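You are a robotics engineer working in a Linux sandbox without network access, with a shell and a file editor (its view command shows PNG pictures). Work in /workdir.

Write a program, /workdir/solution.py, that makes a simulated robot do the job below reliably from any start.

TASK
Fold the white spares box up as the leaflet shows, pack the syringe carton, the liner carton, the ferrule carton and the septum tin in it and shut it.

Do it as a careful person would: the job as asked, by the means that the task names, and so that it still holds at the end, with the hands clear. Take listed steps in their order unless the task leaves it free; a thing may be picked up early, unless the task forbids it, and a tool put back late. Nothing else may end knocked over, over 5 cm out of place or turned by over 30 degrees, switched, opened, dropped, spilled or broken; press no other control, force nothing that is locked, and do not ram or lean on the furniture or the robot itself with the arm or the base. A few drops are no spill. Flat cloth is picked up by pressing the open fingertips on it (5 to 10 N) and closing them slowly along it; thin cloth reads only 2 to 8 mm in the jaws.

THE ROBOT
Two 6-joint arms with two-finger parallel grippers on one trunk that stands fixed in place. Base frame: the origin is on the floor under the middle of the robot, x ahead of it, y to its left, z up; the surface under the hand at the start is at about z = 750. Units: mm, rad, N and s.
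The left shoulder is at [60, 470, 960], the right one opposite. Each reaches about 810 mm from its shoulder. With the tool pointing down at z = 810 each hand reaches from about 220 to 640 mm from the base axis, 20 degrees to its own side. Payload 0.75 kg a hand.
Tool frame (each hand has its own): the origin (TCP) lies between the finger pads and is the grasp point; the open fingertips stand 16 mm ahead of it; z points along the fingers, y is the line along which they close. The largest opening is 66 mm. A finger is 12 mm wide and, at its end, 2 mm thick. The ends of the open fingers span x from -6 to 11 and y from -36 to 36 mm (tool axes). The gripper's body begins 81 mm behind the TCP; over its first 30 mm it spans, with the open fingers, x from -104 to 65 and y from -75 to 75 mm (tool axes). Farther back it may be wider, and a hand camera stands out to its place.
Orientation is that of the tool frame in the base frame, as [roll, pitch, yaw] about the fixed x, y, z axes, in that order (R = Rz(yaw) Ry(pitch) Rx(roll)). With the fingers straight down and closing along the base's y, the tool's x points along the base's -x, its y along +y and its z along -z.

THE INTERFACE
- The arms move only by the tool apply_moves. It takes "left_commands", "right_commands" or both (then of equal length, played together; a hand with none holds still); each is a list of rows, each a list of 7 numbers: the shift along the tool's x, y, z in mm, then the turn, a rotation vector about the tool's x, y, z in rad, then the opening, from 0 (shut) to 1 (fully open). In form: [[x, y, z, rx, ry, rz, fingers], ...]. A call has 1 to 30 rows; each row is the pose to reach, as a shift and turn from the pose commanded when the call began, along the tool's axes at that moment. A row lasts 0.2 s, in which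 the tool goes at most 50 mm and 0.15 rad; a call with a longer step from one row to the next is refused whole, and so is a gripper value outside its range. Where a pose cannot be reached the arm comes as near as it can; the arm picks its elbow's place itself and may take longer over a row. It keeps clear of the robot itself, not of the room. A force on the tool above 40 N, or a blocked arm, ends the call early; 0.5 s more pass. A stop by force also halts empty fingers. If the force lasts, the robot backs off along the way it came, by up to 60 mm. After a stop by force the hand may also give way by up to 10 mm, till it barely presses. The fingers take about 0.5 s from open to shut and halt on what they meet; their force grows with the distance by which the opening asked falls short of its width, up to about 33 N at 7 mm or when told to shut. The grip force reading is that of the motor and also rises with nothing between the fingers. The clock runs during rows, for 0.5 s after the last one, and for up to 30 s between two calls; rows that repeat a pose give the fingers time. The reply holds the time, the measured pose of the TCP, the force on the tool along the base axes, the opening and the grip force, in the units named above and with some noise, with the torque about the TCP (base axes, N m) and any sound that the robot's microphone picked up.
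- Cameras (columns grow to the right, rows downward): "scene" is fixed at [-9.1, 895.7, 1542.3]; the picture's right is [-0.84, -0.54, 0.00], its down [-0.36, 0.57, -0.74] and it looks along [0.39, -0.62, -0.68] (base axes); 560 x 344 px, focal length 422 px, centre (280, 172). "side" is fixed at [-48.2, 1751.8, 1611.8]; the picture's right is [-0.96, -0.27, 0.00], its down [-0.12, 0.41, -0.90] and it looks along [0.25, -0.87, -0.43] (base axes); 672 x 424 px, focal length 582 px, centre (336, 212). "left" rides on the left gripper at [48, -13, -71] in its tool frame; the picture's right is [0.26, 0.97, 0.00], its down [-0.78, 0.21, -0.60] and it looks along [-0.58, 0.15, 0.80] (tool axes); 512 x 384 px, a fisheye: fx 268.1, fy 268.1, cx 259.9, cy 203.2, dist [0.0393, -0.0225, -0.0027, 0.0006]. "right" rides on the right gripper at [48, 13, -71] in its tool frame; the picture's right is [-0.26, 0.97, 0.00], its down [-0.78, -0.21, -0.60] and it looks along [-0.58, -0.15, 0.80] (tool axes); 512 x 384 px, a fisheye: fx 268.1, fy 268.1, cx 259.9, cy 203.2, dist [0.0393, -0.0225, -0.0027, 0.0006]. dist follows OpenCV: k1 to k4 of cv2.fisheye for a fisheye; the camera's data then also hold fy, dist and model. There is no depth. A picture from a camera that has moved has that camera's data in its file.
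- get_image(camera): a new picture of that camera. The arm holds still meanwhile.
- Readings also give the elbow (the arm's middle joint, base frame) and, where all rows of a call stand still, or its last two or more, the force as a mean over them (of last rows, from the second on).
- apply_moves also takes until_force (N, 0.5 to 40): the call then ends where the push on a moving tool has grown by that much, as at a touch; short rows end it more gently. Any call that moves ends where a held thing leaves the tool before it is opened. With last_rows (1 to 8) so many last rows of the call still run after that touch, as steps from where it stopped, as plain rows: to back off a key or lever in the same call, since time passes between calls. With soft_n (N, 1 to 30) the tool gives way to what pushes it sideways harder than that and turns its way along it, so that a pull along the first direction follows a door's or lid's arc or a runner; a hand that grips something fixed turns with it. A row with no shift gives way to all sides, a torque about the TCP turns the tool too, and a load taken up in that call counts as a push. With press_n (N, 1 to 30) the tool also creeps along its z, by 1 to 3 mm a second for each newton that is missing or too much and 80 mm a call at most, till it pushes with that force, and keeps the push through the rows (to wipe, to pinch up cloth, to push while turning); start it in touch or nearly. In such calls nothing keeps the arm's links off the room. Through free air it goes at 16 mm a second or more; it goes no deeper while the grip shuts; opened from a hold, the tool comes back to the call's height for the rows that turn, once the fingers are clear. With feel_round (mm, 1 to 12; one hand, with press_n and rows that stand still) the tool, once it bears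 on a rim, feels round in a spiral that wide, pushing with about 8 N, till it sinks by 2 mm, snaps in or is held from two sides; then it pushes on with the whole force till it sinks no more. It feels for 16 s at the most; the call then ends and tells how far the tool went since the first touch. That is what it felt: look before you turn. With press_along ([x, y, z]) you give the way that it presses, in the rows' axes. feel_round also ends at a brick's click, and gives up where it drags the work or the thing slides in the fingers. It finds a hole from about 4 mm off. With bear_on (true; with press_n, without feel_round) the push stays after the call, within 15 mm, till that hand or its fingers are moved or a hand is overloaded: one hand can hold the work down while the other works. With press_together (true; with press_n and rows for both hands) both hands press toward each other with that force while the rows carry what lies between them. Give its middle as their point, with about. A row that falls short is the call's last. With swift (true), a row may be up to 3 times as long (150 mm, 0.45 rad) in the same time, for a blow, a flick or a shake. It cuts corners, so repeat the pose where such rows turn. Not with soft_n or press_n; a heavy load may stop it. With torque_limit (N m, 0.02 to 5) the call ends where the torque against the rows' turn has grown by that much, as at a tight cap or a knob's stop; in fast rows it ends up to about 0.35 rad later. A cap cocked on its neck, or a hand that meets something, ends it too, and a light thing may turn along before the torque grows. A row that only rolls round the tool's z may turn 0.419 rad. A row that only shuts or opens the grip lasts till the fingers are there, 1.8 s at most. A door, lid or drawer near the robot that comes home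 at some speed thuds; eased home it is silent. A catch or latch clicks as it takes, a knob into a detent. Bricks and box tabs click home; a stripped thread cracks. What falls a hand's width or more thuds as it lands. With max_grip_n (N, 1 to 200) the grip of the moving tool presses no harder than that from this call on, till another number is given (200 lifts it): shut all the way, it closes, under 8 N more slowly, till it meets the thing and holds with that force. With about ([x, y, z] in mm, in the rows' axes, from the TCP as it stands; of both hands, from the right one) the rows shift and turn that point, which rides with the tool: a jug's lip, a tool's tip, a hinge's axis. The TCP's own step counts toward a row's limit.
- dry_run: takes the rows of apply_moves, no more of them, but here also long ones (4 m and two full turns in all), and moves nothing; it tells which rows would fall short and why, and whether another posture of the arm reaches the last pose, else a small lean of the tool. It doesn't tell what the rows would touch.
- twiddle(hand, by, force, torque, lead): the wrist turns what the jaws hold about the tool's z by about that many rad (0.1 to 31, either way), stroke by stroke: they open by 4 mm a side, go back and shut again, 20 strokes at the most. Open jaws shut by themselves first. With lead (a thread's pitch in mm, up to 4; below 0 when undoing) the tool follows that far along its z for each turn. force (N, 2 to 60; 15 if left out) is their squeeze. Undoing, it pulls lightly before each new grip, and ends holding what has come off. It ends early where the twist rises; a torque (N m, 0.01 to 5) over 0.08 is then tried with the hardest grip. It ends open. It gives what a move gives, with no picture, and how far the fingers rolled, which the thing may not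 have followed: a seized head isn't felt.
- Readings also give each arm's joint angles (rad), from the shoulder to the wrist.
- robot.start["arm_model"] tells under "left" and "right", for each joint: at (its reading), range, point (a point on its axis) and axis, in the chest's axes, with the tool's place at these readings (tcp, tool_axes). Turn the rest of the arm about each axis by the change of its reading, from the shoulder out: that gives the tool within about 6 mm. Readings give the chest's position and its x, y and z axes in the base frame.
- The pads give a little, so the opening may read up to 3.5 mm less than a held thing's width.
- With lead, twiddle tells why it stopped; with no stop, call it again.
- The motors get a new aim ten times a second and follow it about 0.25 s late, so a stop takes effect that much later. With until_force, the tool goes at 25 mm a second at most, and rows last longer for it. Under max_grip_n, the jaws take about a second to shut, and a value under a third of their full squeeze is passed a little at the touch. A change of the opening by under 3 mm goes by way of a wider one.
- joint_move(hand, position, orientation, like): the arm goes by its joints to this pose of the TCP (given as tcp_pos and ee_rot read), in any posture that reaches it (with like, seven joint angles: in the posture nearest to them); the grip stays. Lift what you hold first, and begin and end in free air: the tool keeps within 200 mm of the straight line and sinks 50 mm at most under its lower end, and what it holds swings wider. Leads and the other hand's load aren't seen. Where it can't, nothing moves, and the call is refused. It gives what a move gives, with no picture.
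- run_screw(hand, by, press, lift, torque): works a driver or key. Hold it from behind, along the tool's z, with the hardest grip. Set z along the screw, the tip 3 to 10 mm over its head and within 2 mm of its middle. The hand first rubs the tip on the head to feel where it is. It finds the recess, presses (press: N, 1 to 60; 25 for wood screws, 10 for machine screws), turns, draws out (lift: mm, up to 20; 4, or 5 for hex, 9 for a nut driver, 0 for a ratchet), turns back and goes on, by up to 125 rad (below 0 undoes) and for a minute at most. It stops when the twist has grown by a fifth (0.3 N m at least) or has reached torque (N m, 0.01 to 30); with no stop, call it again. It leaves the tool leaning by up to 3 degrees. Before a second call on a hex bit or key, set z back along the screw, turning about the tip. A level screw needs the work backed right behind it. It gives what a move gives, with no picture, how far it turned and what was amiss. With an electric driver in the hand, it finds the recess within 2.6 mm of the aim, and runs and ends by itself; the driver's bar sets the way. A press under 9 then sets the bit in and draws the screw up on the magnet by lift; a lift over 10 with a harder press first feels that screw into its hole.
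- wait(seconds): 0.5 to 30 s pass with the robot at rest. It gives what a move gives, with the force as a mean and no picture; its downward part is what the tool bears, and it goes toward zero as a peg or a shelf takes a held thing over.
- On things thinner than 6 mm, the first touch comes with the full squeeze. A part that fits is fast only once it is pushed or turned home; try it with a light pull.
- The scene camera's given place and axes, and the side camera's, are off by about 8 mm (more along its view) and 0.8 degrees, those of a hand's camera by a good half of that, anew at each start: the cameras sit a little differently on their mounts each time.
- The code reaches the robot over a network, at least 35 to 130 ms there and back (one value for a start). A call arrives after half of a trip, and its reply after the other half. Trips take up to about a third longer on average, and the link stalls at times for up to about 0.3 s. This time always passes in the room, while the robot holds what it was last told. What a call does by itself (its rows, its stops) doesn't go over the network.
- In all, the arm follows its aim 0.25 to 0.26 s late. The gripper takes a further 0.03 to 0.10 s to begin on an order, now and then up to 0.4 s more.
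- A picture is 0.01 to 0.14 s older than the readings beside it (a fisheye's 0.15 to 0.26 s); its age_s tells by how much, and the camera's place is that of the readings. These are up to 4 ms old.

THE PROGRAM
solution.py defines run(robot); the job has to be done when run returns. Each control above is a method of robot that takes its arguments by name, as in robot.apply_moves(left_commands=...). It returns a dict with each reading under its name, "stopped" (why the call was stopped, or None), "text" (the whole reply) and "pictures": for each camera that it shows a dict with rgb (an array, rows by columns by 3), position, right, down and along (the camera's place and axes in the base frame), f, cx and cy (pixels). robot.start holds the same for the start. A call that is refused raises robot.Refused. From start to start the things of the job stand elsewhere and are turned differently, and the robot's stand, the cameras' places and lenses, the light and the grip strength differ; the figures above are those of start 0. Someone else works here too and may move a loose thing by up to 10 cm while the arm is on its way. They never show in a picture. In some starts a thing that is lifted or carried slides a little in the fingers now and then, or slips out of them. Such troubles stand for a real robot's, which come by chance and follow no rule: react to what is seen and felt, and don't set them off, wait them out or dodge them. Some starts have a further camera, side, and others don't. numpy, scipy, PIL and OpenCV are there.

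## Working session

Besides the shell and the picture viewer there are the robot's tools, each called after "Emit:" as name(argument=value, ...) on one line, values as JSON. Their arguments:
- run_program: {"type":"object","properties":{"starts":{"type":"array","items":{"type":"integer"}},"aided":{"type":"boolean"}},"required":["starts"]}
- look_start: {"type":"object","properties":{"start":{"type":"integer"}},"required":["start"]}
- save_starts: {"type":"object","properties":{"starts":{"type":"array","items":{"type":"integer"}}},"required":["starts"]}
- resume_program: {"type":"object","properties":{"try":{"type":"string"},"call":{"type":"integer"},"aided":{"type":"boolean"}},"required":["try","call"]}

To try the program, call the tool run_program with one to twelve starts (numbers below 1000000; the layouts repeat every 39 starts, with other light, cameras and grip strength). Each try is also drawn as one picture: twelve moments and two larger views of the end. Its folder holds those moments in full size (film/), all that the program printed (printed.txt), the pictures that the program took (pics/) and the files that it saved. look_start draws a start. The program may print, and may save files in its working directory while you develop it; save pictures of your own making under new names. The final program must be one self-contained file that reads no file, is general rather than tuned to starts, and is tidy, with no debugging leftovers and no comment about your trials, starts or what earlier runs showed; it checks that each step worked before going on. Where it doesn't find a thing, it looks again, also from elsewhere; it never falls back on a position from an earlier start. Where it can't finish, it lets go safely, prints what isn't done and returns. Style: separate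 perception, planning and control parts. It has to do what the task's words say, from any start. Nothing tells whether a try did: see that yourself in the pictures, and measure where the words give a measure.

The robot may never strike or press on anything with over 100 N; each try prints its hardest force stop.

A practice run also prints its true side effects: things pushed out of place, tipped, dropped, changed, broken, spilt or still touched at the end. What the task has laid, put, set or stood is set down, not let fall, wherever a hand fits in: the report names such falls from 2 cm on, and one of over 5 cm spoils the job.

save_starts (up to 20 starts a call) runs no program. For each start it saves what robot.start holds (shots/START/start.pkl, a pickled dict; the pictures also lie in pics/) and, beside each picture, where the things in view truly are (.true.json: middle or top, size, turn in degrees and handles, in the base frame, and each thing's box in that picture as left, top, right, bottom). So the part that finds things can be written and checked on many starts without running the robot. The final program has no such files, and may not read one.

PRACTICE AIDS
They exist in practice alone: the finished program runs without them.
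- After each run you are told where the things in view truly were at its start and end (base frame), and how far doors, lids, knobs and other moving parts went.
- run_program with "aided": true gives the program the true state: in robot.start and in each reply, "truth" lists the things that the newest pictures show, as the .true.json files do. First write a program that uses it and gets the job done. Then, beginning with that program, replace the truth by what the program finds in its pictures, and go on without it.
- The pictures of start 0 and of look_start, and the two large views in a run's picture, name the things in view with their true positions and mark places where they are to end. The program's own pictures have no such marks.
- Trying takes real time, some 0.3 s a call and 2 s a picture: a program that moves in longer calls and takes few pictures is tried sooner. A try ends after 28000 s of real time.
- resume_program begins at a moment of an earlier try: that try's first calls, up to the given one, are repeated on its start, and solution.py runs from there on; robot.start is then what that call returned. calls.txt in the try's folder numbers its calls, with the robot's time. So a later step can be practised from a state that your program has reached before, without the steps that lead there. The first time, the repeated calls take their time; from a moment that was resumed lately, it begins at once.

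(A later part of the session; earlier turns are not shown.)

View /workdir/runs/073_start0/film.png

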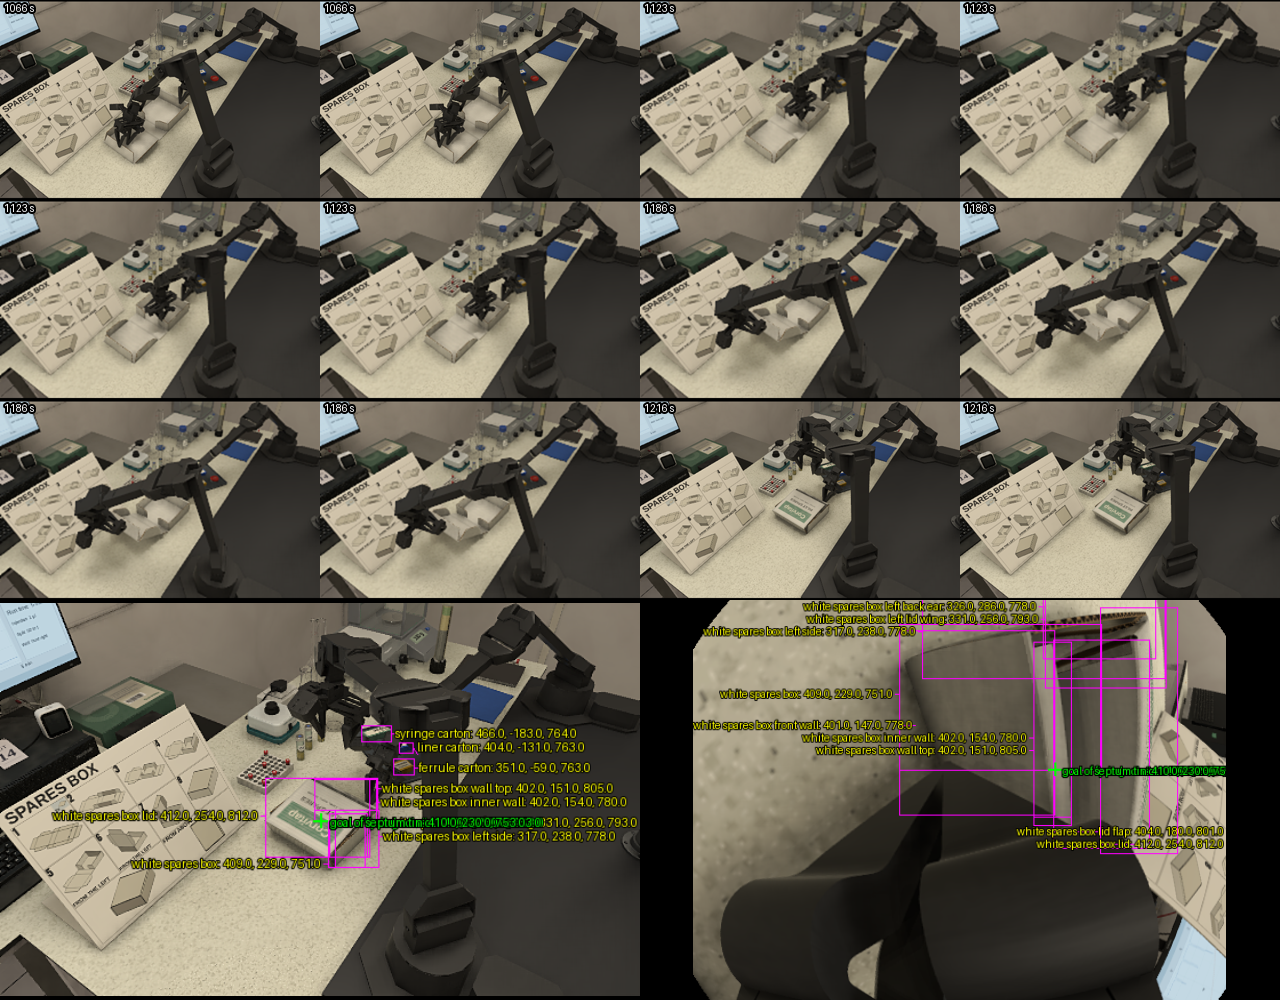

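```bash
cd /workdir; cat src/a_geom.py src/b_kin.py src/c_model.py src/f_plan.py src/z_dev.py
```

```text
import re

import numpy as np
import cv2
from scipy import ndimage
from scipy.optimize import least_squares
from scipy.spatial.transform import Rotation

# =====================================================================================
# Geometry: poses are 4 x 4 matrices, lengths are in mm, angles in degrees unless noted
# =====================================================================================

X, Y, Z = np.eye(3)


def vec(*v):
    return np.array(v, float)


def unit(v):
    v = np.asarray(v, float)
    return v / np.linalg.norm(v)


def sin(deg):
    return np.sin(np.radians(deg))


def cos(deg):
    return np.cos(np.radians(deg))


def rot(axis, deg):
    return Rotation.from_rotvec(unit(axis) * np.radians(deg)).as_matrix()


def pose(R=None, p=(0, 0, 0)):
    T = np.eye(4)
    if R is not None:
        T[:3, :3] = R
    T[:3, 3] = p
    return T


def inv(T):
    return pose(T[:3, :3].T, -T[:3, :3].T @ T[:3, 3])


def apply(T, pts):
    return np.asarray(pts, float) @ T[:3, :3].T + T[:3, 3]


def turn_about(point, axis, deg):
    R = rot(axis, deg)
    return pose(R, np.asarray(point, float) - R @ point)


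def to_six(T):
    """Shift (mm) and rotation vector (rad) of a pose."""
    return np.r_[T[:3, 3], Rotation.from_matrix(T[:3, :3]).as_rotvec()]


def from_six(v):
    return pose(Rotation.from_rotvec(v[3:6]).as_matrix(), v[:3])


def blend(A, B, t):
    """The pose that lies the share t of the way from A to B."""
    return A @ from_six(t * to_six(inv(A) @ B))


def flat_pose(x, y, z, yaw):
    return pose(rot(Z, yaw), (x, y, z))


def yaw_of(T):
    return np.degrees(np.arctan2(T[1, 0], T[0, 0]))


def wrap(deg, period=360.0):
    return (deg + period / 2) % period - period / 2


class View:
    """A picture with its lens and the pose of its camera (axes: right, down, along)."""

    def __init__(self, picture):
        self.rgb = np.asarray(picture["rgb"])
        self.height, self.width = self.rgb.shape[:2]
        axes = np.c_[picture["right"], picture["down"], picture["along"]]
        self.T = pose(Rotation.from_matrix(axes).as_matrix(), picture["position"])
        self.f = vec(picture["f"], picture.get("fy", picture["f"]))
        self.c = vec(picture["cx"], picture["cy"])
        self.fisheye = picture.get("model") == "fisheye"
        self.dist = np.asarray(picture.get("dist", np.zeros(5)), float)

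    def _radius(self, theta):
        t2, k = theta * theta, self.dist
        return theta * (1 + t2 * (k[0] + t2 * (k[1] + t2 * (k[2] + t2 * k[3]))))

    def pixels(self, pts):
        """Pixels of points given in the camera's frame."""
        pts = np.asarray(pts, float)
        if self.fisheye:
            r = np.hypot(pts[..., 0], pts[..., 1]) + 1e-9
            theta = np.arctan2(r, pts[..., 2])
            scale = np.where(theta < 1.35, self._radius(theta), 10.0) / r
            return pts[..., :2] * scale[..., None] * self.f + self.c
        xy = pts[..., :2] / np.maximum(pts[..., 2:], 1e-3)
        return xy * self.f + self.c

    def project(self, pts, T=None):
        return self.pixels(apply(inv(self.T if T is None else T), pts))

    def rays(self, px):
        """Unit rays of pixels in the camera's frame."""
        xy = (np.asarray(px, float) - self.c) / self.f
        if self.fisheye:
            r = np.linalg.norm(xy, axis=-1) + 1e-9
            table = np.linspace(0, 1.35, 400)
            theta = np.interp(r, self._radius(table), table)
            return np.concatenate([xy * (np.sin(theta) / r)[..., None], np.cos(theta)[..., None]], -1)
        d = np.concatenate([xy, np.ones(xy.shape[:-1] + (1,))], -1)
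        return d / np.linalg.norm(d, axis=-1, keepdims=True)

    def on_level(self, px, z, T=None):
        """Points at height z that the pixels look at."""
        T = self.T if T is None else T
        d = self.rays(px) @ T[:3, :3].T
        return T[:3, 3] + d * ((z - T[2, 3]) / np.minimum(d[..., 2], -1e-3))[..., None]

    def sample(self, image, px):
        px = np.asarray(px, np.float32)
        flat = px.reshape(-1, 2)
        n = len(flat)
        grid = np.zeros((-(-n // 1024) * 1024, 2), np.float32)
        grid[:n] = flat
        out = cv2.remap(image, grid.reshape(-1, 1024, 2), None, cv2.INTER_LINEAR)
        return out.reshape((-1,) + image.shape[2:])[:n].reshape(px.shape[:-1] + image.shape[2:])


# =====================================================================================
# Kinematics of one arm
# =====================================================================================

UPPER_ARM, ELBOW_OFFSET, FOREARM, WRIST_TO_TCP = 300.0, 60.0, 300.0, 199.8
TIP = 16.0          # the fingertips' place along the tool's z
FULL_OPENING = 66.0


def _ry(a):
    c, s = np.cos(a), np.sin(a)
    return np.array([[c, 0, s], [0, 1, 0], [-s, 0, c]])


def _rz(a):
    c, s = np.cos(a), np.sin(a)
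    return np.array([[c, -s, 0], [s, c, 0], [0, 0, 1]])


class Chain:
    """Six joints (rad): waist, shoulder, elbow, forearm roll, wrist pitch, wrist roll."""

    USED = [0, 1, 3, 4, 5, 6]

    def __init__(self, start, side):
        model = start["arm_model"][side]
        self.shoulder = np.add(start["chest position"], model["point"][1])
        self.limits = np.array(model["range"])[self.USED]
        mirror = np.sign(model["axis"][0][2])
        self.sign = vec(mirror, 1, 1, mirror, 1, mirror)

    def frames(self, q):
        """Elbow, wrist and the turn of every link."""
        a = q * self.sign
        R0 = _rz(a[0])
        R1 = R0 @ _ry(a[1])
        R2 = R1 @ _ry(a[2])
        R3 = R2 @ _rz(a[3])
        R4 = R3 @ _ry(a[4])
        elbow = self.shoulder + R1 @ vec(ELBOW_OFFSET, 0, UPPER_ARM)
        return elbow, elbow + FOREARM * R2[:, 2], (R0, R1, R2, R3, R4, R4 @ _rz(a[5]))

    def forward(self, q):
        _, wrist, turns = self.frames(q)
        return pose(turns[5], wrist + WRIST_TO_TCP * turns[5][:, 2])

    def jacobian(self, q, point):
        """Speed of a point of the hand (3 rows) and of its turn (3 rows) for each joint."""
        elbow, wrist, turns = self.frames(q)
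        axes = np.array([R[:, k] for R, k in zip(turns, (2, 1, 1, 2, 1, 2))]) * self.sign[:, None]
        pivots = np.array([self.shoulder, self.shoulder, elbow, wrist, wrist, wrist])
        return np.vstack([np.cross(axes, point - pivots).T, axes.T])

    def inverse(self, T, near):
        """The joints for a pose, in the posture nearest to the given one; None out of reach."""
        w = T[:3, 3] - WRIST_TO_TCP * T[:3, 2] - self.shoulder
        heading, r = np.arctan2(w[1], w[0]), np.hypot(w[0], w[1])
        upper, d = np.hypot(UPPER_ARM, ELBOW_OFFSET), np.linalg.norm(w)
        if d > upper + FOREARM - 1:
            return None
        skew = np.arctan2(ELBOW_OFFSET, UPPER_ARM)
        shoulder = np.arctan2(r, w[2]) - np.arccos((upper**2 + d * d - FOREARM**2) / (2 * upper * d)) - skew
        elbow = np.arccos((d * d - upper**2 - FOREARM**2) / (2 * upper * FOREARM)) + skew
        M = (_rz(heading) @ _ry(shoulder + elbow)).T @ T[:3, :3]
        options = []
        for s in (1, -1):
            a = vec(heading, shoulder, elbow, np.arctan2(s * M[1, 2], s * M[0, 2]),
                    s * np.arccos(np.clip(M[2, 2], -1, 1)), np.arctan2(s * M[2, 1], -s * M[2, 0]))
            q = a * self.sign
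            options.append(near + (q - near + np.pi) % (2 * np.pi) - np.pi)
        return min(options, key=lambda q: np.abs(q - near).sum())

    def margin(self, q):
        """How far (rad) the joints keep from their limits."""
        if q is None:
            return -1.0
        return float(np.min(np.minimum(q - self.limits[:, 0], self.limits[:, 1] - q)))


# =====================================================================================
# The box: panels of the blank in the floor's frame (x to its right, y to its back, z up)
# =====================================================================================

TABLE_Z = 750.0
CARD = 2.9          # thickness of the card


class Panel:
    def __init__(self, parent, outline, hinge=None, outward=None):
        """The outline is convex; the hinge is a point of the crease, outward leads away from it."""
        self.parent = parent
        self.outline = np.array(outline, float)
        if cv2.contourArea(self.outline.astype(np.float32), True) < 0:
            self.outline = self.outline[::-1]
        sides = np.roll(self.outline, -1, 0) - self.outline
        self.normals = np.c_[sides[:, 1], -sides[:, 0]] / np.linalg.norm(sides, axis=1)[:, None]
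        self.offsets = (self.normals * self.outline).sum(1)
        if parent:
            self.hinge, self.outward = vec(*hinge, CARD / 2), vec(*outward, 0)
            self.axis = np.cross(self.outward, Z)
            self.length = float((self.outline @ outward).max() - np.dot(hinge, outward))

    def outside(self, xy):
        """How far points of the panel's plane lie beyond its outline."""
        return (xy @ self.normals.T - self.offsets).max(-1)


def _blank():
    def across(*half):
        return list(half) + [(-x, y) for x, y in reversed(half)]

    panels = {"floor": Panel(None, across((91.5, -81.5), (91.5, 81.5))),
              "front": Panel("floor", across((92.5, -134.7), (92.5, -81.5)), (0, -81.5), (0, -1)),
              "top": Panel("front", across((89, -141.5), (89, -134.7)), (0, -134.7), (0, -1)),
              "inner": Panel("top", across((85.5, -191.3), (88.5, -141.5)), (0, -141.5), (0, -1)),
              "back": Panel("floor", across((92, 81.5), (92, 135)), (0, 81.5), (0, 1)),
              "lid": Panel("back", across((87.5, 135), (87.5, 288)), (0, 135), (0, 1)),
              "flap": Panel("lid", across((83.5, 288), (71.5, 333.5)), (0, 288), (0, 1))}
    ear = [(95, 78), (142.5, 78), (142, 121.5), (133, 137.7), (95, 137.7)]
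    wing = [(87.5, 142.3), (101, 146.7), (112, 156.7), (124, 173.3), (132.5, 191.7), (132.5, 265.7), (87.5, 282)]
    for s, tag in ((-1, "l"), (1, "r")):
        side = [(s * x, y) for x, y in ((91.5, -78), (144.7, -78), (144.7, 78), (91.5, 78))]
        panels["side_" + tag] = Panel("floor", side, (s * 91.5, 0), (s, 0))
        for e, end in ((-1, "f"), (1, "b")):
            panels["ear_" + tag + end] = Panel("side_" + tag, [(s * x, e * y) for x, y in ear], (s * 118, e * 78), (0, e))
        panels["wing_" + tag] = Panel("lid", [(s * x, y) for x, y in wing], (s * 87.5, 212), (s, 0))
    return panels


PANELS = _blank()
NAMES = list(PANELS)
HINGES = NAMES[1:]


def carried_by(hinge, name):
    while name and name != hinge:
        name = PANELS[name].parent
    return name == hinge


def panel_poses(floor, angles):
    """Pose of every panel's flat coordinates, from the floor's pose and the folds' angles."""
    poses = {"floor": floor}
    for name in HINGES:
        p = PANELS[name]
        poses[name] = poses[p.parent] @ turn_about(p.hinge, p.axis, angles.get(name, 0.0))
    return poses


def finger_corners(opening, side):
    """Corners of the last 30 mm of a finger in the tool's frame; side is the sign of its y."""
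    half = opening / 2
    return np.array([(x, side * (half + y), TIP) for x in (-2.2, 7.45) for y in (0, 2.4)]
                    + [(x, side * (half + y), TIP - 30) for x in (-12.75, 13.75) for y in (2.85, 14.6)])


# =====================================================================================
# Planning: the tool's paths for each manoeuvre
# =====================================================================================

TIP_MIDDLE = 2.6    # the middle of the fingertips along the tool's x
INNER, MIDDLE, OUTER = -1, 0, 1


def tool_pose(point, along, closing, opening=0.0, finger=MIDDLE, flip=1):
    """The pose that has a fingertip at the point; the OUTER finger is the one on the closing axis' far side."""
    z = unit(along)
    y = flip * unit(np.asarray(closing, float) - z * (z @ closing))
    R = np.c_[np.cross(y, z), y, z]
    return pose(R, np.asarray(point, float) - R @ (TIP_MIDDLE, flip * finger * opening / 2, TIP))


class Crease:
    """Paths in the plane across a level crease: x leads out along the flat flap and z up, from the hinge's axis.
    A tool with a positive tilt leans over the panel that the flap hangs on."""

    def __init__(self, floor, name, flip=1, along=0.0, lean=0.0):
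        p = PANELS[name]
        across = np.cross(Z, p.outward)
        self.frame = floor @ pose(np.c_[p.outward, across, Z], p.hinge + along * across)
        self.length = p.length + (PANELS["inner"].length if name == "top" else 0)
        self.flip, self.lean = flip, lean

    @staticmethod
    def on_flap(angle, r, outside=0.0):
        return vec(r * cos(angle) + outside * sin(angle), 0, r * sin(angle) - outside * cos(angle))

    def tool(self, point, tilt, opening=0.0, finger=MIDDLE):
        along = vec(sin(tilt), 0, -cos(tilt)) * cos(self.lean) + Y * sin(self.lean)
        return self.frame @ tool_pose(point, along, (cos(tilt), 0, sin(tilt)), opening, finger, self.flip)

    def step(self, point, tilt, opening=0.0, finger=MIDDLE, push=0.0):
        return Step(self.tool(point, tilt, opening, finger), opening, push)


import pickle, time, sys
np.set_printoptions(suppress=True, linewidth=200)
class Logged:
    def __init__(s, robot):
        s._r = robot; s.start = robot.start; s.Refused = robot.Refused; s.log = [('start', {}, robot.start)]; s.truth = {}; s.n = 0
        s.take(robot.start)
    def take(s, r):
        for t in r.get('truth') or []:
            s.truth[t['name'].replace('white spares box', 'box').replace('box ', '')] = (s.n, t)
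    def __getattr__(s, k):
        f = getattr(s._r, k)
        def g(**a):
            r = f(**a); s.n += 1; s.log.append((k, a, r)); s.take(r); return r
        return g
    def save(s): pickle.dump(s.log, open('log.pkl', 'wb'))
SHORT = {'left side': 'side_l', 'right side': 'side_r', 'front wall': 'front', 'wall top': 'top', 'inner wall': 'inner', 'back wall': 'back', 'lid': 'lid', 'lid flap': 'flap',
         'left lid wing': 'wing_l', 'right lid wing': 'wing_r', 'left front ear': 'ear_lf', 'left back ear': 'ear_lb', 'right front ear': 'ear_rf', 'right back ear': 'ear_rb'}
def tr_str(L):
    b = L.truth.get('box'); s = f"{b[1]['centre']} y{b[1]['yaw']:.0f} t{b[1]['tilt']}".replace('.0', '') if b and b[0] == L.n else '-'
    return s + ' ' + ' '.join(f"{SHORT[k]}={t['now']:.0f}" for k, (n, t) in L.truth.items() if k in SHORT and n == L.n and abs(t['now']) > 0.4)
def grip(point, z, y, local=(2.6, 0, TIP)):
    z = unit(z); y = unit(np.asarray(y, float) - z * (z @ y)); R = np.c_[np.cross(y, z), y, z]
    return pose(R, np.asarray(point, float) - R @ local)
def say(R, arm, tag=''):
    B = R.tracker.floor(); T = inv(B) @ arm.pose; A = inv(B) @ arm.aim.T
    tips = [apply(T, (2.6, s * arm.width / 2, TIP)).round(1) for s in (-1, 1)]
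    print(R.robot.n, tag, *tips, 'err', (apply(T, (0, 0, TIP)) - apply(A, (0, 0, TIP))).round(1), np.degrees(to_six(T @ inv(A))[3:]).round(1), 'w', arm.width, 'g', arm.squeeze, 'F', np.round(R.reply[arm.side + '_wrist_force']), '|', tr_str(R.robot), *[l for l in R.reply['text'].split('\n') if 'sound' in l or 'hear' in l])
def calibrate(R):
    tr, L = R.tracker, R.left; st = R.robot.start
    v = View(st['pictures']['left']); print('fingers', tr.see_fingers(v, 'left', L.width), tr.see_fingers(View(st['pictures']['right']), 'right', R.right.width))
    R.jump(L, grip((370, 300, 1000), (-.3, 0, -1), Y))
    R.move(L, [L.aim], rest=1)
    v = R.picture('left'); print(tr.find_blank(v, 'left', L.q)); tr.box_may_move(6, 1); print(tr.see_box(v, 'left', L.q)); tr.box_may_move(20, 3)
    for p, z, y in (((0, 60, 130), (-.4, 0, -1), Y), ((-20, 0, 90), (0, -.3, -1), (-1, 0.5, 0)), ((20, 0, 90), (0, .4, -1), X), ((0, -30, 90), (0, 0, -1), (.5, 1, 0))):
        R.travel(L, [Step(tr.floor() @ grip(p, z, y))], rest=2); print(round(tr.see_box(R.picture('left'), 'left', L.q), 2), ((L.q-L.q_aim)*1000).round(0), L.way)
    print(tr.belief['box'].round(3))
def run(robot):
    L = Logged(robot); R = Robot(L)
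    try: experiment(R)
    except Trouble as e: print('TROUBLE', e)
    finally: L.save()
import os
START = int(os.getcwd().split('start')[-1].split('_')[0]) if 'start' in os.getcwd() else 0
V = START // 39
LONG = {v: k for k, v in SHORT.items()}
def true_angle(R, h):
    t = R.robot.truth.get(LONG[h]); return t[1]['now'] if t else 0.0
def hinge_frame(name, along=0.0):
    """x outward, z up, origin on the crease at the card's top face."""
    p = PANELS[name]
    return pose(np.c_[p.outward, np.cross(Z, p.outward), Z], p.hinge + Z * CARD / 2 + along * np.cross(Z, p.outward))
def save_state(R, tag, **extra):
    d = dict(x=R.tracker.belief.x, P=R.tracker.belief.P, start={k: v for k, v in R.robot.start.items() if k != 'pictures'}, truth=R.robot.truth, n=R.robot.n, extra=extra,
             arms={s: dict(command=a.command, aim=(a.aim.T, a.aim.opening, a.aim.push), q_aim=a.q_aim, way=a.way, learnt=a.learnt) for s, a in R.arms.items()})
    pickle.dump(d, open(f'state_{tag}.pkl', 'wb')); print('STATE', tag, 'call', R.robot.n)
def load_state(L, path):
    d = pickle.load(open(path, 'rb')); now = L.start; L.start = {**d['start'], **now}; R = Robot(L)
    R.tracker.belief.x, R.tracker.belief.P = d['x'], d['P']; L.truth = {**d['truth'], **L.truth}; L.n = d['n']
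    for s, a in R.arms.items():
        a.__dict__.update(d['arms'][s]); a.aim = Step(*a.aim)
    R.extra = d['extra']; return R
def run(robot):
    sys.stdout = open('more.txt', 'w', buffering=1)
    L = Logged(robot); R = load_state(L, RESUME) if RESUME else Robot(L)
    try: experiment(R)
    except Trouble as e: flush('TROUBLE', e)
    finally: L.save()
RESUME = None

def ang(R, name): return true_angle(R, name) + (true_angle(R, 'inner') if name == 'top' else true_angle(R, 'top') if name == 'inner' else 0)
def dlook(R, T, mm=8):
    tr, L = R.tracker, R.left
    R.swing(L, Step(T, 66), max_grip_n=200); tr.box_may_move(mm, 2)
    v = R.picture('left')
    for h in HINGES: tr.expect(h, true_angle(R, h), 1.5)
    return tr.see_box(v, 'left', L.q)
def dcrease(R, name, flip=None):
    if flip: return Crease(R.tracker.floor(), name, flip)
    return max((Crease(R.tracker.floor(), name, f) for f in (1, -1)), key=lambda c: R.left.ease([c.step((0, 0, 30), t) for t in (0, 15, 30, 45)]))
OUT = []
def note(R, C, name, tag, full=True):
    L = R.left; T = inv(C.frame) @ L.pose; a, b = (apply(T, (2.6, k * C.flip * L.width / 2, TIP)) for k in (-1, 1))
    OUT.append(f"{tag}[{ang(R, name):.0f}d w{L.width:.1f} g{L.squeeze:.0f} " + (f"i{a[0]:.0f},{a[2]:.1f} o{b[0]:.0f},{b[2]:.1f} " if full else f"i{a[0]:.0f} ") + f"F{R.reply['left_wrist_force'][2]:.0f}]")
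def flush(*a): print(*a, *OUT); OUT.clear()
```

```bash
cd /workdir; cat src/d_see.py
```

```text
# =====================================================================================
# Perception: one Gaussian belief over the arms' errors, the box's place and its folds
# =====================================================================================

class Belief:
    def __init__(self):
        self.x, self.P, self.at = np.zeros(0), np.zeros((0, 0)), {}

    def add(self, name, sigma):
        n, k = len(self.x), len(sigma)
        self.at[name] = np.arange(n, n + k)
        self.x = np.r_[self.x, np.zeros(k)]
        self.P = np.pad(self.P, (0, k))
        self.reset(name, 0.0, sigma)

    def reset(self, name, mean, sigma):
        i = self.at[name]
        self.x[i] = mean
        self.P[i, :] = self.P[:, i] = 0
        self.P[i, i] = np.square(sigma)

    def loosen(self, name, sigma):
        i = self.at[name]
        self.P[i, i] += np.square(sigma)

    def __getitem__(self, name):
        return self.x[self.at[name]]

    def sigma(self, name):
        return np.sqrt(np.diag(self.P)[self.at[name]])

    def solve(self, x, J, residual, noise, reach):
        """A robust step from x: the new mean, its covariance and the measurements' weights."""
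        prior = np.linalg.inv(self.P)
        new, weight = x, np.ones(len(residual))
        for _ in range(6):
            w = weight / noise**2
            H = prior + J.T @ (J * w[:, None])
            new = x + np.linalg.solve(H, J.T @ (w * residual) - prior @ (x - self.x))
            weight = 1 / (1 + ((residual - J @ (new - x)) / reach)**2)**2
        P = np.linalg.inv(H)
        return new, (P + P.T) / 2, weight


class HandEye:
    """How a hand and its camera truly lie, given the readings: joint offsets, sag and mount."""

    def __init__(self, belief, chain, side):
        self.belief, self.chain, self.side = belief, chain, side
        s = 1 if side == "left" else -1
        axes = [[s * 0.2568, -0.7751, -0.5773], [0.9665, s * 0.206, s * 0.1532], [0, -0.5973, 0.802]]
        self.mount = pose(Rotation.from_matrix(axes).as_matrix(), (48.1, -s * 12.85, -71.1))
        belief.add(side + " joints", [0.01, 0.012, 0.012, 0.04, 0.04, 0.04, 0.002, 0.003])
        belief.add(side + " base", [3, 3, 1.5])
        belief.add(side + " mount", [2.2, 2.2, 5, 0.005, 0.005, 0.005])

    def loads(self, q):
        """Gravity's torque (N m) on the shoulder and the elbow."""
        elbow, wrist, turns = self.chain.frames(q)
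        ahead = turns[0][:, 0]
        hand = wrist + 70 * turns[5][:, 2]
        outer = 7.4 * (elbow + wrist) / 2 + 6.9 * hand
        about_elbow = (outer - 14.3 * elbow) @ ahead
        about_shoulder = about_elbow + 18.2 * (elbow - self.chain.shoulder) @ ahead
        return vec(about_shoulder, about_elbow) / 1000

    def _terms(self, q):
        """The joints' errors for each unknown."""
        terms = np.eye(6, 8)
        terms[1, 6], terms[2, 7] = self.loads(q) - (6.0, 2.6)
        return terms

    def tool(self, q, x=None):
        """The tool's true pose at the read joints q."""
        x, at = self.belief.x if x is None else x, self.belief.at
        return pose(None, x[at[self.side + " base"]]) @ self.chain.forward(q + self._terms(q) @ x[at[self.side + " joints"]])

    def joints(self, T, near):
        """The joints that are read when the tool truly has the pose T; None out of reach."""
        q = self.chain.inverse(pose(None, -self.belief[self.side + " base"]) @ T, near)
        return None if q is None else q - self._terms(q) @ self.belief[self.side + " joints"]

    def camera(self, q, x):
        """The poses of the tool and its camera at the read joints q."""
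        at = self.belief.at
        tool = self.tool(q, x) @ from_six(x[at["play"]])
        return tool, tool @ self.mount @ from_six(x[at[self.side + " mount"]])

    def twists(self, q, x):
        """For each block of unknowns the camera's twists about the base's origin."""
        tool, camera = self.camera(q, x)
        return {self.side + " joints": self.chain.jacobian(q, np.zeros(3)) @ self._terms(q),
                self.side + " base": np.eye(6, 3), "play": own_twists(tool), self.side + " mount": own_twists(camera)}


def own_twists(T):
    """Twists about the base's origin of shifts along and turns about a frame's own axes."""
    R, p = T[:3, :3], T[:3, 3]
    return np.block([[R, np.cross(p, R.T).T], [np.zeros((3, 3)), R]])


class Marks:
    """Short pieces of the creases, slots and cut edges of the blank."""

    def __init__(self, piece=19.0):
        rows = []
        for k, (name, p) in enumerate(PANELS.items()):
            joined = [c for c in PANELS.values() if c.parent == name] + ([p] if p.parent else [])
            for a, b, n in zip(p.outline, np.roll(p.outline, -1, 0), p.normals):
                crease = next((c for c in joined if max(abs((e - c.hinge[:2]) @ c.outward[:2]) for e in (a, b)) < 0.1), None)
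                length = np.linalg.norm(b - a)
                if (crease is None or crease is p) and length > 12:
                    cuts = np.linspace(2 / length, 1 - 2 / length, max(1, round(length / piece)) + 1)
                    rows += [(k, crease is p, *(a + (b - a) * s), *(a + (b - a) * t), *n) for s, t in zip(cuts, cuts[1:])]
        rows = np.array(rows, float)
        self.panel, self.crease = rows[:, 0].astype(int), rows[:, 1] > 0
        self.a, self.b, self.normal = (np.c_[rows[:, i:i + 2], np.zeros(len(rows))] for i in (2, 4, 6))
        self.parent = np.array([NAMES.index(PANELS[NAMES[k]].parent or "floor") for k in self.panel])
        self.carried = np.array([[carried_by(h, NAMES[k]) for h in HINGES] for k in self.panel])

    def seen_from(self, poses, eye):
        """Ends of every piece as it shows from a point, the width of its dark line (0: a plain edge)
        and whether the other panels leave it in sight."""
        stack = np.array([poses[n] for n in NAMES])
        R, origin = stack[self.panel, :3, :3], stack[self.panel, :3, 3]
        a, b, out = (np.einsum("nij,nj->ni", R, v) for v in (self.a + Z * CARD / 2, self.b + Z * CARD / 2, self.normal))
        a, b = a + origin, b + origin
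        to_eye = eye - (a + b) / 2
        to_eye /= np.linalg.norm(to_eye, axis=1)[:, None]
        own, other = R[:, :, 2], stack[self.parent, :3, 2]
        faces, other_faces, cut_faces = ((v * to_eye).sum(1) for v in (own, other, out))
        inside = self.crease & (faces > 0) & (other_faces > 0)
        outside = self.crease & (faces <= 0) & (other_faces <= 0)
        dark_cut = ~self.crease & (cut_faces > 0.35)
        middle = (own + other) / np.maximum(1 + (own * other).sum(1), 0.5)[:, None]
        rim = np.cross(b - a, to_eye)
        rim *= (np.sign((rim * out).sum(1)) / np.linalg.norm(rim, axis=1))[:, None]
        shift = np.where(self.crease[:, None], rim, own * np.sign(faces)[:, None])
        shift[inside], shift[outside], shift[dark_cut] = middle[inside], -0.8 * middle[outside], 0
        a, b = a + shift * CARD / 2, b + shift * CARD / 2
        width = np.where(inside, 5.0, np.where(dark_cut, CARD * cut_faces, 0.0))
        grazing = (np.abs(faces) < 0.12) | (outside & ((own * other).sum(1) > 0.9))
        return a, b, width, ~(hidden(a, eye, poses) | hidden(b, eye, poses) | grazing)


def hidden(points, eye, poses, margin=1.5):
    """Which points have a panel between them and the eye."""
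    covered = np.zeros(len(points), bool)
    distance = np.linalg.norm(points - eye, axis=1)
    for name, panel in PANELS.items():
        back = inv(poses[name] @ pose(None, Z * CARD / 2))
        p, e = apply(back, points), apply(back, eye)
        share = p[:, 2] / (p[:, 2] - e[2] + 1e-9)
        hit = p + share[:, None] * (e - p)
        covered |= (share * distance > 3) & (share < 1) & (np.abs(p[:, 2]) > 0.4) & (panel.outside(hit[:, :2]) < margin)
    return covered


class EdgeImage:
    """Responses of a picture to dark lines and plain edges, across given pieces of line."""

    STEP = 0.5

    def __init__(self, view):
        self.view = view
        rgb = view.rgb.astype(np.float32)
        self.log = np.log(rgb + 8)
        bright = np.percentile(rgb.max(2), 85)
        dark = ndimage.binary_opening(rgb.max(2) < 0.36 * bright, iterations=3)
        clear = ~ndimage.binary_dilation(dark, iterations=4)
        clear[:3], clear[-3:], clear[:, :3], clear[:, -3:] = False, False, False, False
        self.clear = clear.astype(np.float32)

    def respond(self, line, normal, width, reach):
        """line: pixels along each piece. Gives the offsets and the response at each of them."""
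        pad = 20
        offsets = np.arange(-np.ceil(reach / self.STEP) - pad, np.ceil(reach / self.STEP) + pad + 1) * self.STEP
        px = line[:, :, None, :] + offsets[None, None, :, None] * normal[:, None, None, :]
        strips = self.view.sample(self.log, px)
        profile = 0.5 * (strips.mean(1) + np.median(strips, 1))
        grey = profile.mean(2)
        tint = profile - grey[..., None]
        response = np.zeros(grey.shape)
        scale = np.where(width > 0, np.clip(np.round(0.8 * width) / 2, 1.0, 4.0), 0.0)
        for s in np.unique(scale):
            k, sigma = scale == s, max(s, 1.0) / self.STEP
            if s > 0:
                response[k] = 2.5 * sigma**2 * ndimage.gaussian_filter1d(grey[k], sigma, 1, order=2)
            else:
                slope, hue = (ndimage.gaussian_filter1d(v[k], sigma, 1, order=1) for v in (grey, tint))
                response[k] = 2.0 * sigma * np.sqrt(slope**2 + 4 * (hue**2).sum(2))
        response *= self.view.sample(self.clear, px).min(1) > 0.99
        return offsets[pad:-pad], response[:, pad:-pad]


def best_peaks(offsets, response, spread, floor):
    """For each row the likeliest peak, given how far from zero it may lie: offset and height."""
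    left, here, right = response[:, :-2], response[:, 1:-1], response[:, 2:]
    peak = (here > left) & (here >= right) & (here > floor) & (left > 0) & (right > 0)
    score = peak * np.sqrt(np.clip(here, 0, 8 * floor)) * np.exp(-0.5 * (offsets[1:-1] / spread[:, None])**2)
    rows, k = np.arange(len(score)), score.argmax(1)
    a, b, c = left[rows, k], here[rows, k], right[rows, k]
    fine = 0.5 * (a - c) / np.minimum(a - 2 * b + c, -1e-9)
    found = score[rows, k] > 0.01 * np.sqrt(floor)
    return np.where(found, offsets[k + 1] + fine * (offsets[1] - offsets[0]), 0.0), b * found


class Tracker:
    """Fits the jointed model of the box and the fingers' outline to the hand cameras' pictures."""

    PLAY = [0.3, 0.3, 0.3, 0.002, 0.002, 0.002]

    def __init__(self, chains):
        self.belief = Belief()
        self.eyes = {side: HandEye(self.belief, chain, side) for side, chain in chains.items()}
        self.belief.add("play", self.PLAY)
        self.belief.add("box", [1, 1, 1, 1, 1, 1])
        self.belief.add("folds", np.full(len(HINGES), 1e-3))
        self.marks = Marks()
        self.used = None

    # ---- state

    def floor(self, x=None):
        b = (self.belief.x if x is None else x)[self.belief.at["box"]]
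        return pose(_rz(b[5]), b[:3] + Z * TABLE_Z) @ from_six(vec(0, 0, 0, b[3], b[4], 0))

    def angles(self, x=None):
        return dict(zip(HINGES, np.degrees((self.belief.x if x is None else x)[self.belief.at["folds"]])))

    def poses(self, x=None):
        return panel_poses(self.floor(x), self.angles(x))

    def place_box(self, x, y, yaw, mm, deg):
        self.belief.reset("box", [x, y, 0, 0, 0, np.radians(yaw)], [mm, mm, 0.7, 1e-3, 1e-3, np.radians(deg)])

    def box_may_move(self, mm, deg):
        self.belief.loosen("box", [mm, mm, 0, 0, 0, np.radians(deg)])

    def expect(self, hinge, angle, spread):
        i = self.belief.at["folds"][HINGES.index(hinge)]
        self.belief.x[i] = np.radians(angle)
        self.belief.P[i, :] = self.belief.P[:, i] = 0
        self.belief.P[i, i] = np.radians(spread)**2

    # ---- measurements

    def _joints(self, view, side, near):
        eye = self.eyes[side]
        return eye.chain.inverse(view.T @ inv(eye.mount), near)

    def _slopes(self, view, camera, points, normal):
        """Change of each point's pixel, along its normal, for a twist of the point (n x 6)."""
        base = view.project(points, camera)
        g = np.stack([((view.project(points + 0.01 * e, camera) - base) * normal).sum(1) for e in (X, Y, Z)], 1) / 0.01
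        return np.c_[g, np.cross(points, g)]

    def _predict(self, view, side, q, x):
        """The pieces in sight: pixels along them, normals, dark widths, pixels per mm and the Jacobian."""
        eye, at, m = self.eyes[side], self.belief.at, self.marks
        camera, poses = eye.camera(q, x)[1], self.poses(x)
        a, b, width, visible = m.seen_from(poses, camera[:3, 3])
        line = view.project(a[:, None] + (b - a)[:, None] * np.linspace(0.03, 0.97, 9)[None, :, None], camera)
        along = line[:, -1] - line[:, 0]
        length = np.linalg.norm(along, axis=1) + 1e-9
        normal = np.c_[-along[:, 1], along[:, 0]] / length[:, None]
        centre = line[:, 4]
        visible &= (length > 6) & (line.min((1, 2)) > 0) & (centre[:, 0] < view.width) & (centre[:, 1] < view.height)
        slopes = self._slopes(view, camera, (a + b) / 2, normal)
        zoom = np.linalg.norm(slopes[:, :3], axis=1)
        apart = centre[None] - centre[:, None]
        across, lengthwise = (np.abs((apart * v[:, None]).sum(2)) for v in (normal, along / length[:, None]))
        rival = (np.abs(normal @ normal.T) > 0.95) & (lengthwise < 0.55 * length[:, None]) & visible[None]
        rival &= across < np.maximum(3.5, 1.6 * width * zoom)[:, None]
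        np.fill_diagonal(rival, False)
        visible &= ~rival.any(1)
        J = np.zeros((len(a), len(x)))
        for block, twists in eye.twists(q, x).items():
            J[:, at[block]] = -slopes @ twists
        box = own_twists(poses["floor"])
        box[:3, :3] = np.eye(3)
        J[:, at["box"]] = slopes @ box
        for k, name in enumerate(HINGES):
            axis, point = poses[name][:3, :3] @ PANELS[name].axis, apply(poses[name], PANELS[name].hinge)
            J[:, at["folds"][k]] = m.carried[:, k] * (slopes @ np.r_[np.cross(point, axis), axis])
        k = np.flatnonzero(visible)
        return k, line[k], normal[k], width[k] * zoom[k], zoom[k], J[k]

    def see_box(self, view, side, near):
        """Takes in one picture of the box; gives the share of the expected edges that were found."""
        belief = self.belief
        belief.reset("play", 0.0, self.PLAY)
        image, q = EdgeImage(view), self._joints(view, side, near)
        x, P, share = belief.x.copy(), belief.P, 0.0
        for doubt in (1, 0.6, 0.35, 0.2, 0.1, 0.04, 0):
            k, line, normal, width, zoom, J = self._predict(view, side, q, x)
            clear = view.sample(image.clear, line).min(1) > 0.99
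            if clear.sum() < 6:
                return 0.0
            noise = np.hypot(np.where(width > 0, 0.5, 0.7), 0.45 * zoom)
            before, now = (np.sqrt(((J @ C) * J).sum(1)) for C in (belief.P, P))
            spread = np.minimum(np.sqrt((doubt * before)**2 + now**2 + noise**2), 20)
            offsets, response = image.respond(line, normal, width, 3 * spread.max())
            offset, height = best_peaks(offsets, response, 1.3 * spread, 0.018)
            ok = clear & (height > 0)
            reach = 2.5 * np.hypot(noise, 0.4 * doubt * before)
            trust = noise * np.sqrt(1 + 0.03 / np.maximum(height, 1e-3)) * (1 + 2 * doubt)
            x, P, weight = belief.solve(x, J[ok], offset[ok], trust[ok], reach[ok])
            share = (weight > 0.5).sum() / clear.sum()
        belief.x, belief.P = x, P
        self.used = (k[ok], line[ok], normal[ok], offset[ok], weight, line[clear & ~ok])
        return share

    def touch(self, side, q, point, height):
        """Takes in that a point of the tool lies at a height above the table."""
        belief, eye = self.belief, self.eyes[side]
        place = apply(eye.tool(q), point)
        J = np.zeros((1, len(belief.x)))
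        for block in (side + " joints", side + " base"):
            J[0, belief.at[block]] = np.r_[Z, np.cross(place, Z)] @ eye.twists(q, belief.x)[block]
        J[0, belief.at["box"][2]] = -1
        belief.x, belief.P, _ = belief.solve(belief.x, J, vec(self.floor()[2, 3] + height - place[2]), vec(0.4), 8.0)

    def see_fingers(self, view, side, opening):
        """Finds how the camera sits on its mount from the outline of the open fingers."""
        belief, eye = self.belief, self.eyes[side]
        at = belief.at[side + " mount"]
        grey = view.rgb.astype(np.float32).mean(2)
        x, P, good = belief.x.copy(), belief.P, 0
        for spread in (9, 5, 2.5, 1.2, 0.8):
            camera = eye.mount @ from_six(x[at])
            ends, centres = [], []
            for s in (-1, 1):
                corners = finger_corners(opening, s)
                seen = apply(inv(camera), corners)
                hull = cv2.convexHull((seen[:, :2] / seen[:, 2:]).astype(np.float32), returnPoints=False).ravel()
                for i, j in zip(hull, np.roll(hull, 1)):
                    if abs(i - j) == 4 or (abs(i - j) == 2 and max(i, j) < 4):
                        for t in np.linspace(0.1, 0.9, 6) if abs(i - j) == 4 else (0.3, 0.5, 0.7):
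                            ends.append([corners[i] + (corners[j] - corners[i]) * (t + d) for d in (-0.03, 0, 0.03)])
                            centres.append(corners.mean(0))
            ends = np.array(ends)
            line = view.project(ends, camera)
            normal = (line[:, 2] - line[:, 0]) @ [[0, 1], [-1, 0]]
            normal *= (np.sign(((line[:, 1] - view.project(centres, camera)) * normal).sum(1))
                       / np.linalg.norm(normal, axis=1))[:, None]
            offsets = np.arange(-3 * spread - 3, 3 * spread + 3.1, 0.25)
            profile = view.sample(grey, line[:, :, None] + offsets[None, None, :, None] * normal[:, None, None]).mean(1)
            response = ndimage.gaussian_filter1d(profile, 3, 1, order=1) * (np.roll(profile, 10, 1) < 75)
            offset, height = best_peaks(offsets, response, np.full(len(line), 1.5 * spread), 3.0)
            ok = height > 0
            J = np.zeros((len(line), len(x)))
            J[:, at] = -self._slopes(view, camera, ends[:, 1], normal) @ own_twists(camera)
            x, P, weight = belief.solve(x, J[ok], offset[ok], np.full(ok.sum(), 0.3 + 0.1 * spread), 1.2 * spread)
            good = (weight > 0.6).sum() / len(line)
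        if good > 0.7:
            belief.x, belief.P = x, P
        return good > 0.7

    def find_blank(self, view, side, near):
        """Searches a picture for the creases of the flat blank; gives how clearly they stand out."""
        camera = self.eyes[side].camera(self._joints(view, side, near), self.belief.x)[1]
        cell, corner = 2.0, vec(0, -300)
        grid = np.stack(np.meshgrid(np.arange(420), np.arange(580), indexing="ij"), -1) * cell + corner
        px = view.project(np.dstack([grid, np.full(grid.shape[:2], TABLE_Z + CARD)]), camera)
        image = EdgeImage(view)
        grey, clear = view.sample(image.log.mean(2), px), view.sample(image.clear, px) > 0.99
        rough = ndimage.uniform_filter(np.abs(grey - ndimage.gaussian_filter(grey, 3)), 11)
        best = (-np.inf,)
        pieces = [(a[:2], b[:2]) for a, b, c in zip(self.marks.a, self.marks.b, self.marks.crease) if c]
        for yaw in np.arange(-45, 60, 1.5):
            turn = rot(Z, yaw)[:2, :2]
            level = cv2.getRotationMatrix2D((290, 210), -yaw, 1.0)
            score = 0
            g, ok = (cv2.warpAffine(v.astype(np.float32), level, (580, 420), borderValue=0) for v in (grey, clear & (rough < 0.06)))
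            for axis in (0, 1):
                sigma = [5.0, 5.0]
                sigma[axis] = 1.5
                ridge = np.clip(ndimage.gaussian_filter(g, sigma, order=[2 * (axis == 0), 2 * (axis == 1)]), -0.006, 0.006)
                ridge = ndimage.maximum_filter1d(ridge * ndimage.minimum_filter(ok > 0.99, 7), 3, axis)
                template = np.zeros((151, 341), np.float32)
                for a, b in pieces:
                    if abs(a[axis] - b[axis]) < 1:
                        cv2.line(template, *[tuple(np.round(e[::-1] / cell + (170, 75)).astype(int)) for e in (a, b)], 1.0)
                score = score + cv2.filter2D(ridge.astype(np.float32), -1, template, borderType=cv2.BORDER_CONSTANT)
            i, j = np.unravel_index(score.argmax(), score.shape)
            place = corner + cell * (vec(210, 290) + turn @ (vec(i, j) - (210, 290)))
            best = max(best, (float(score[i, j]), *place, yaw))
        self.place_box(*best[1:], 4.0, 1.5)
        return best[0]
```

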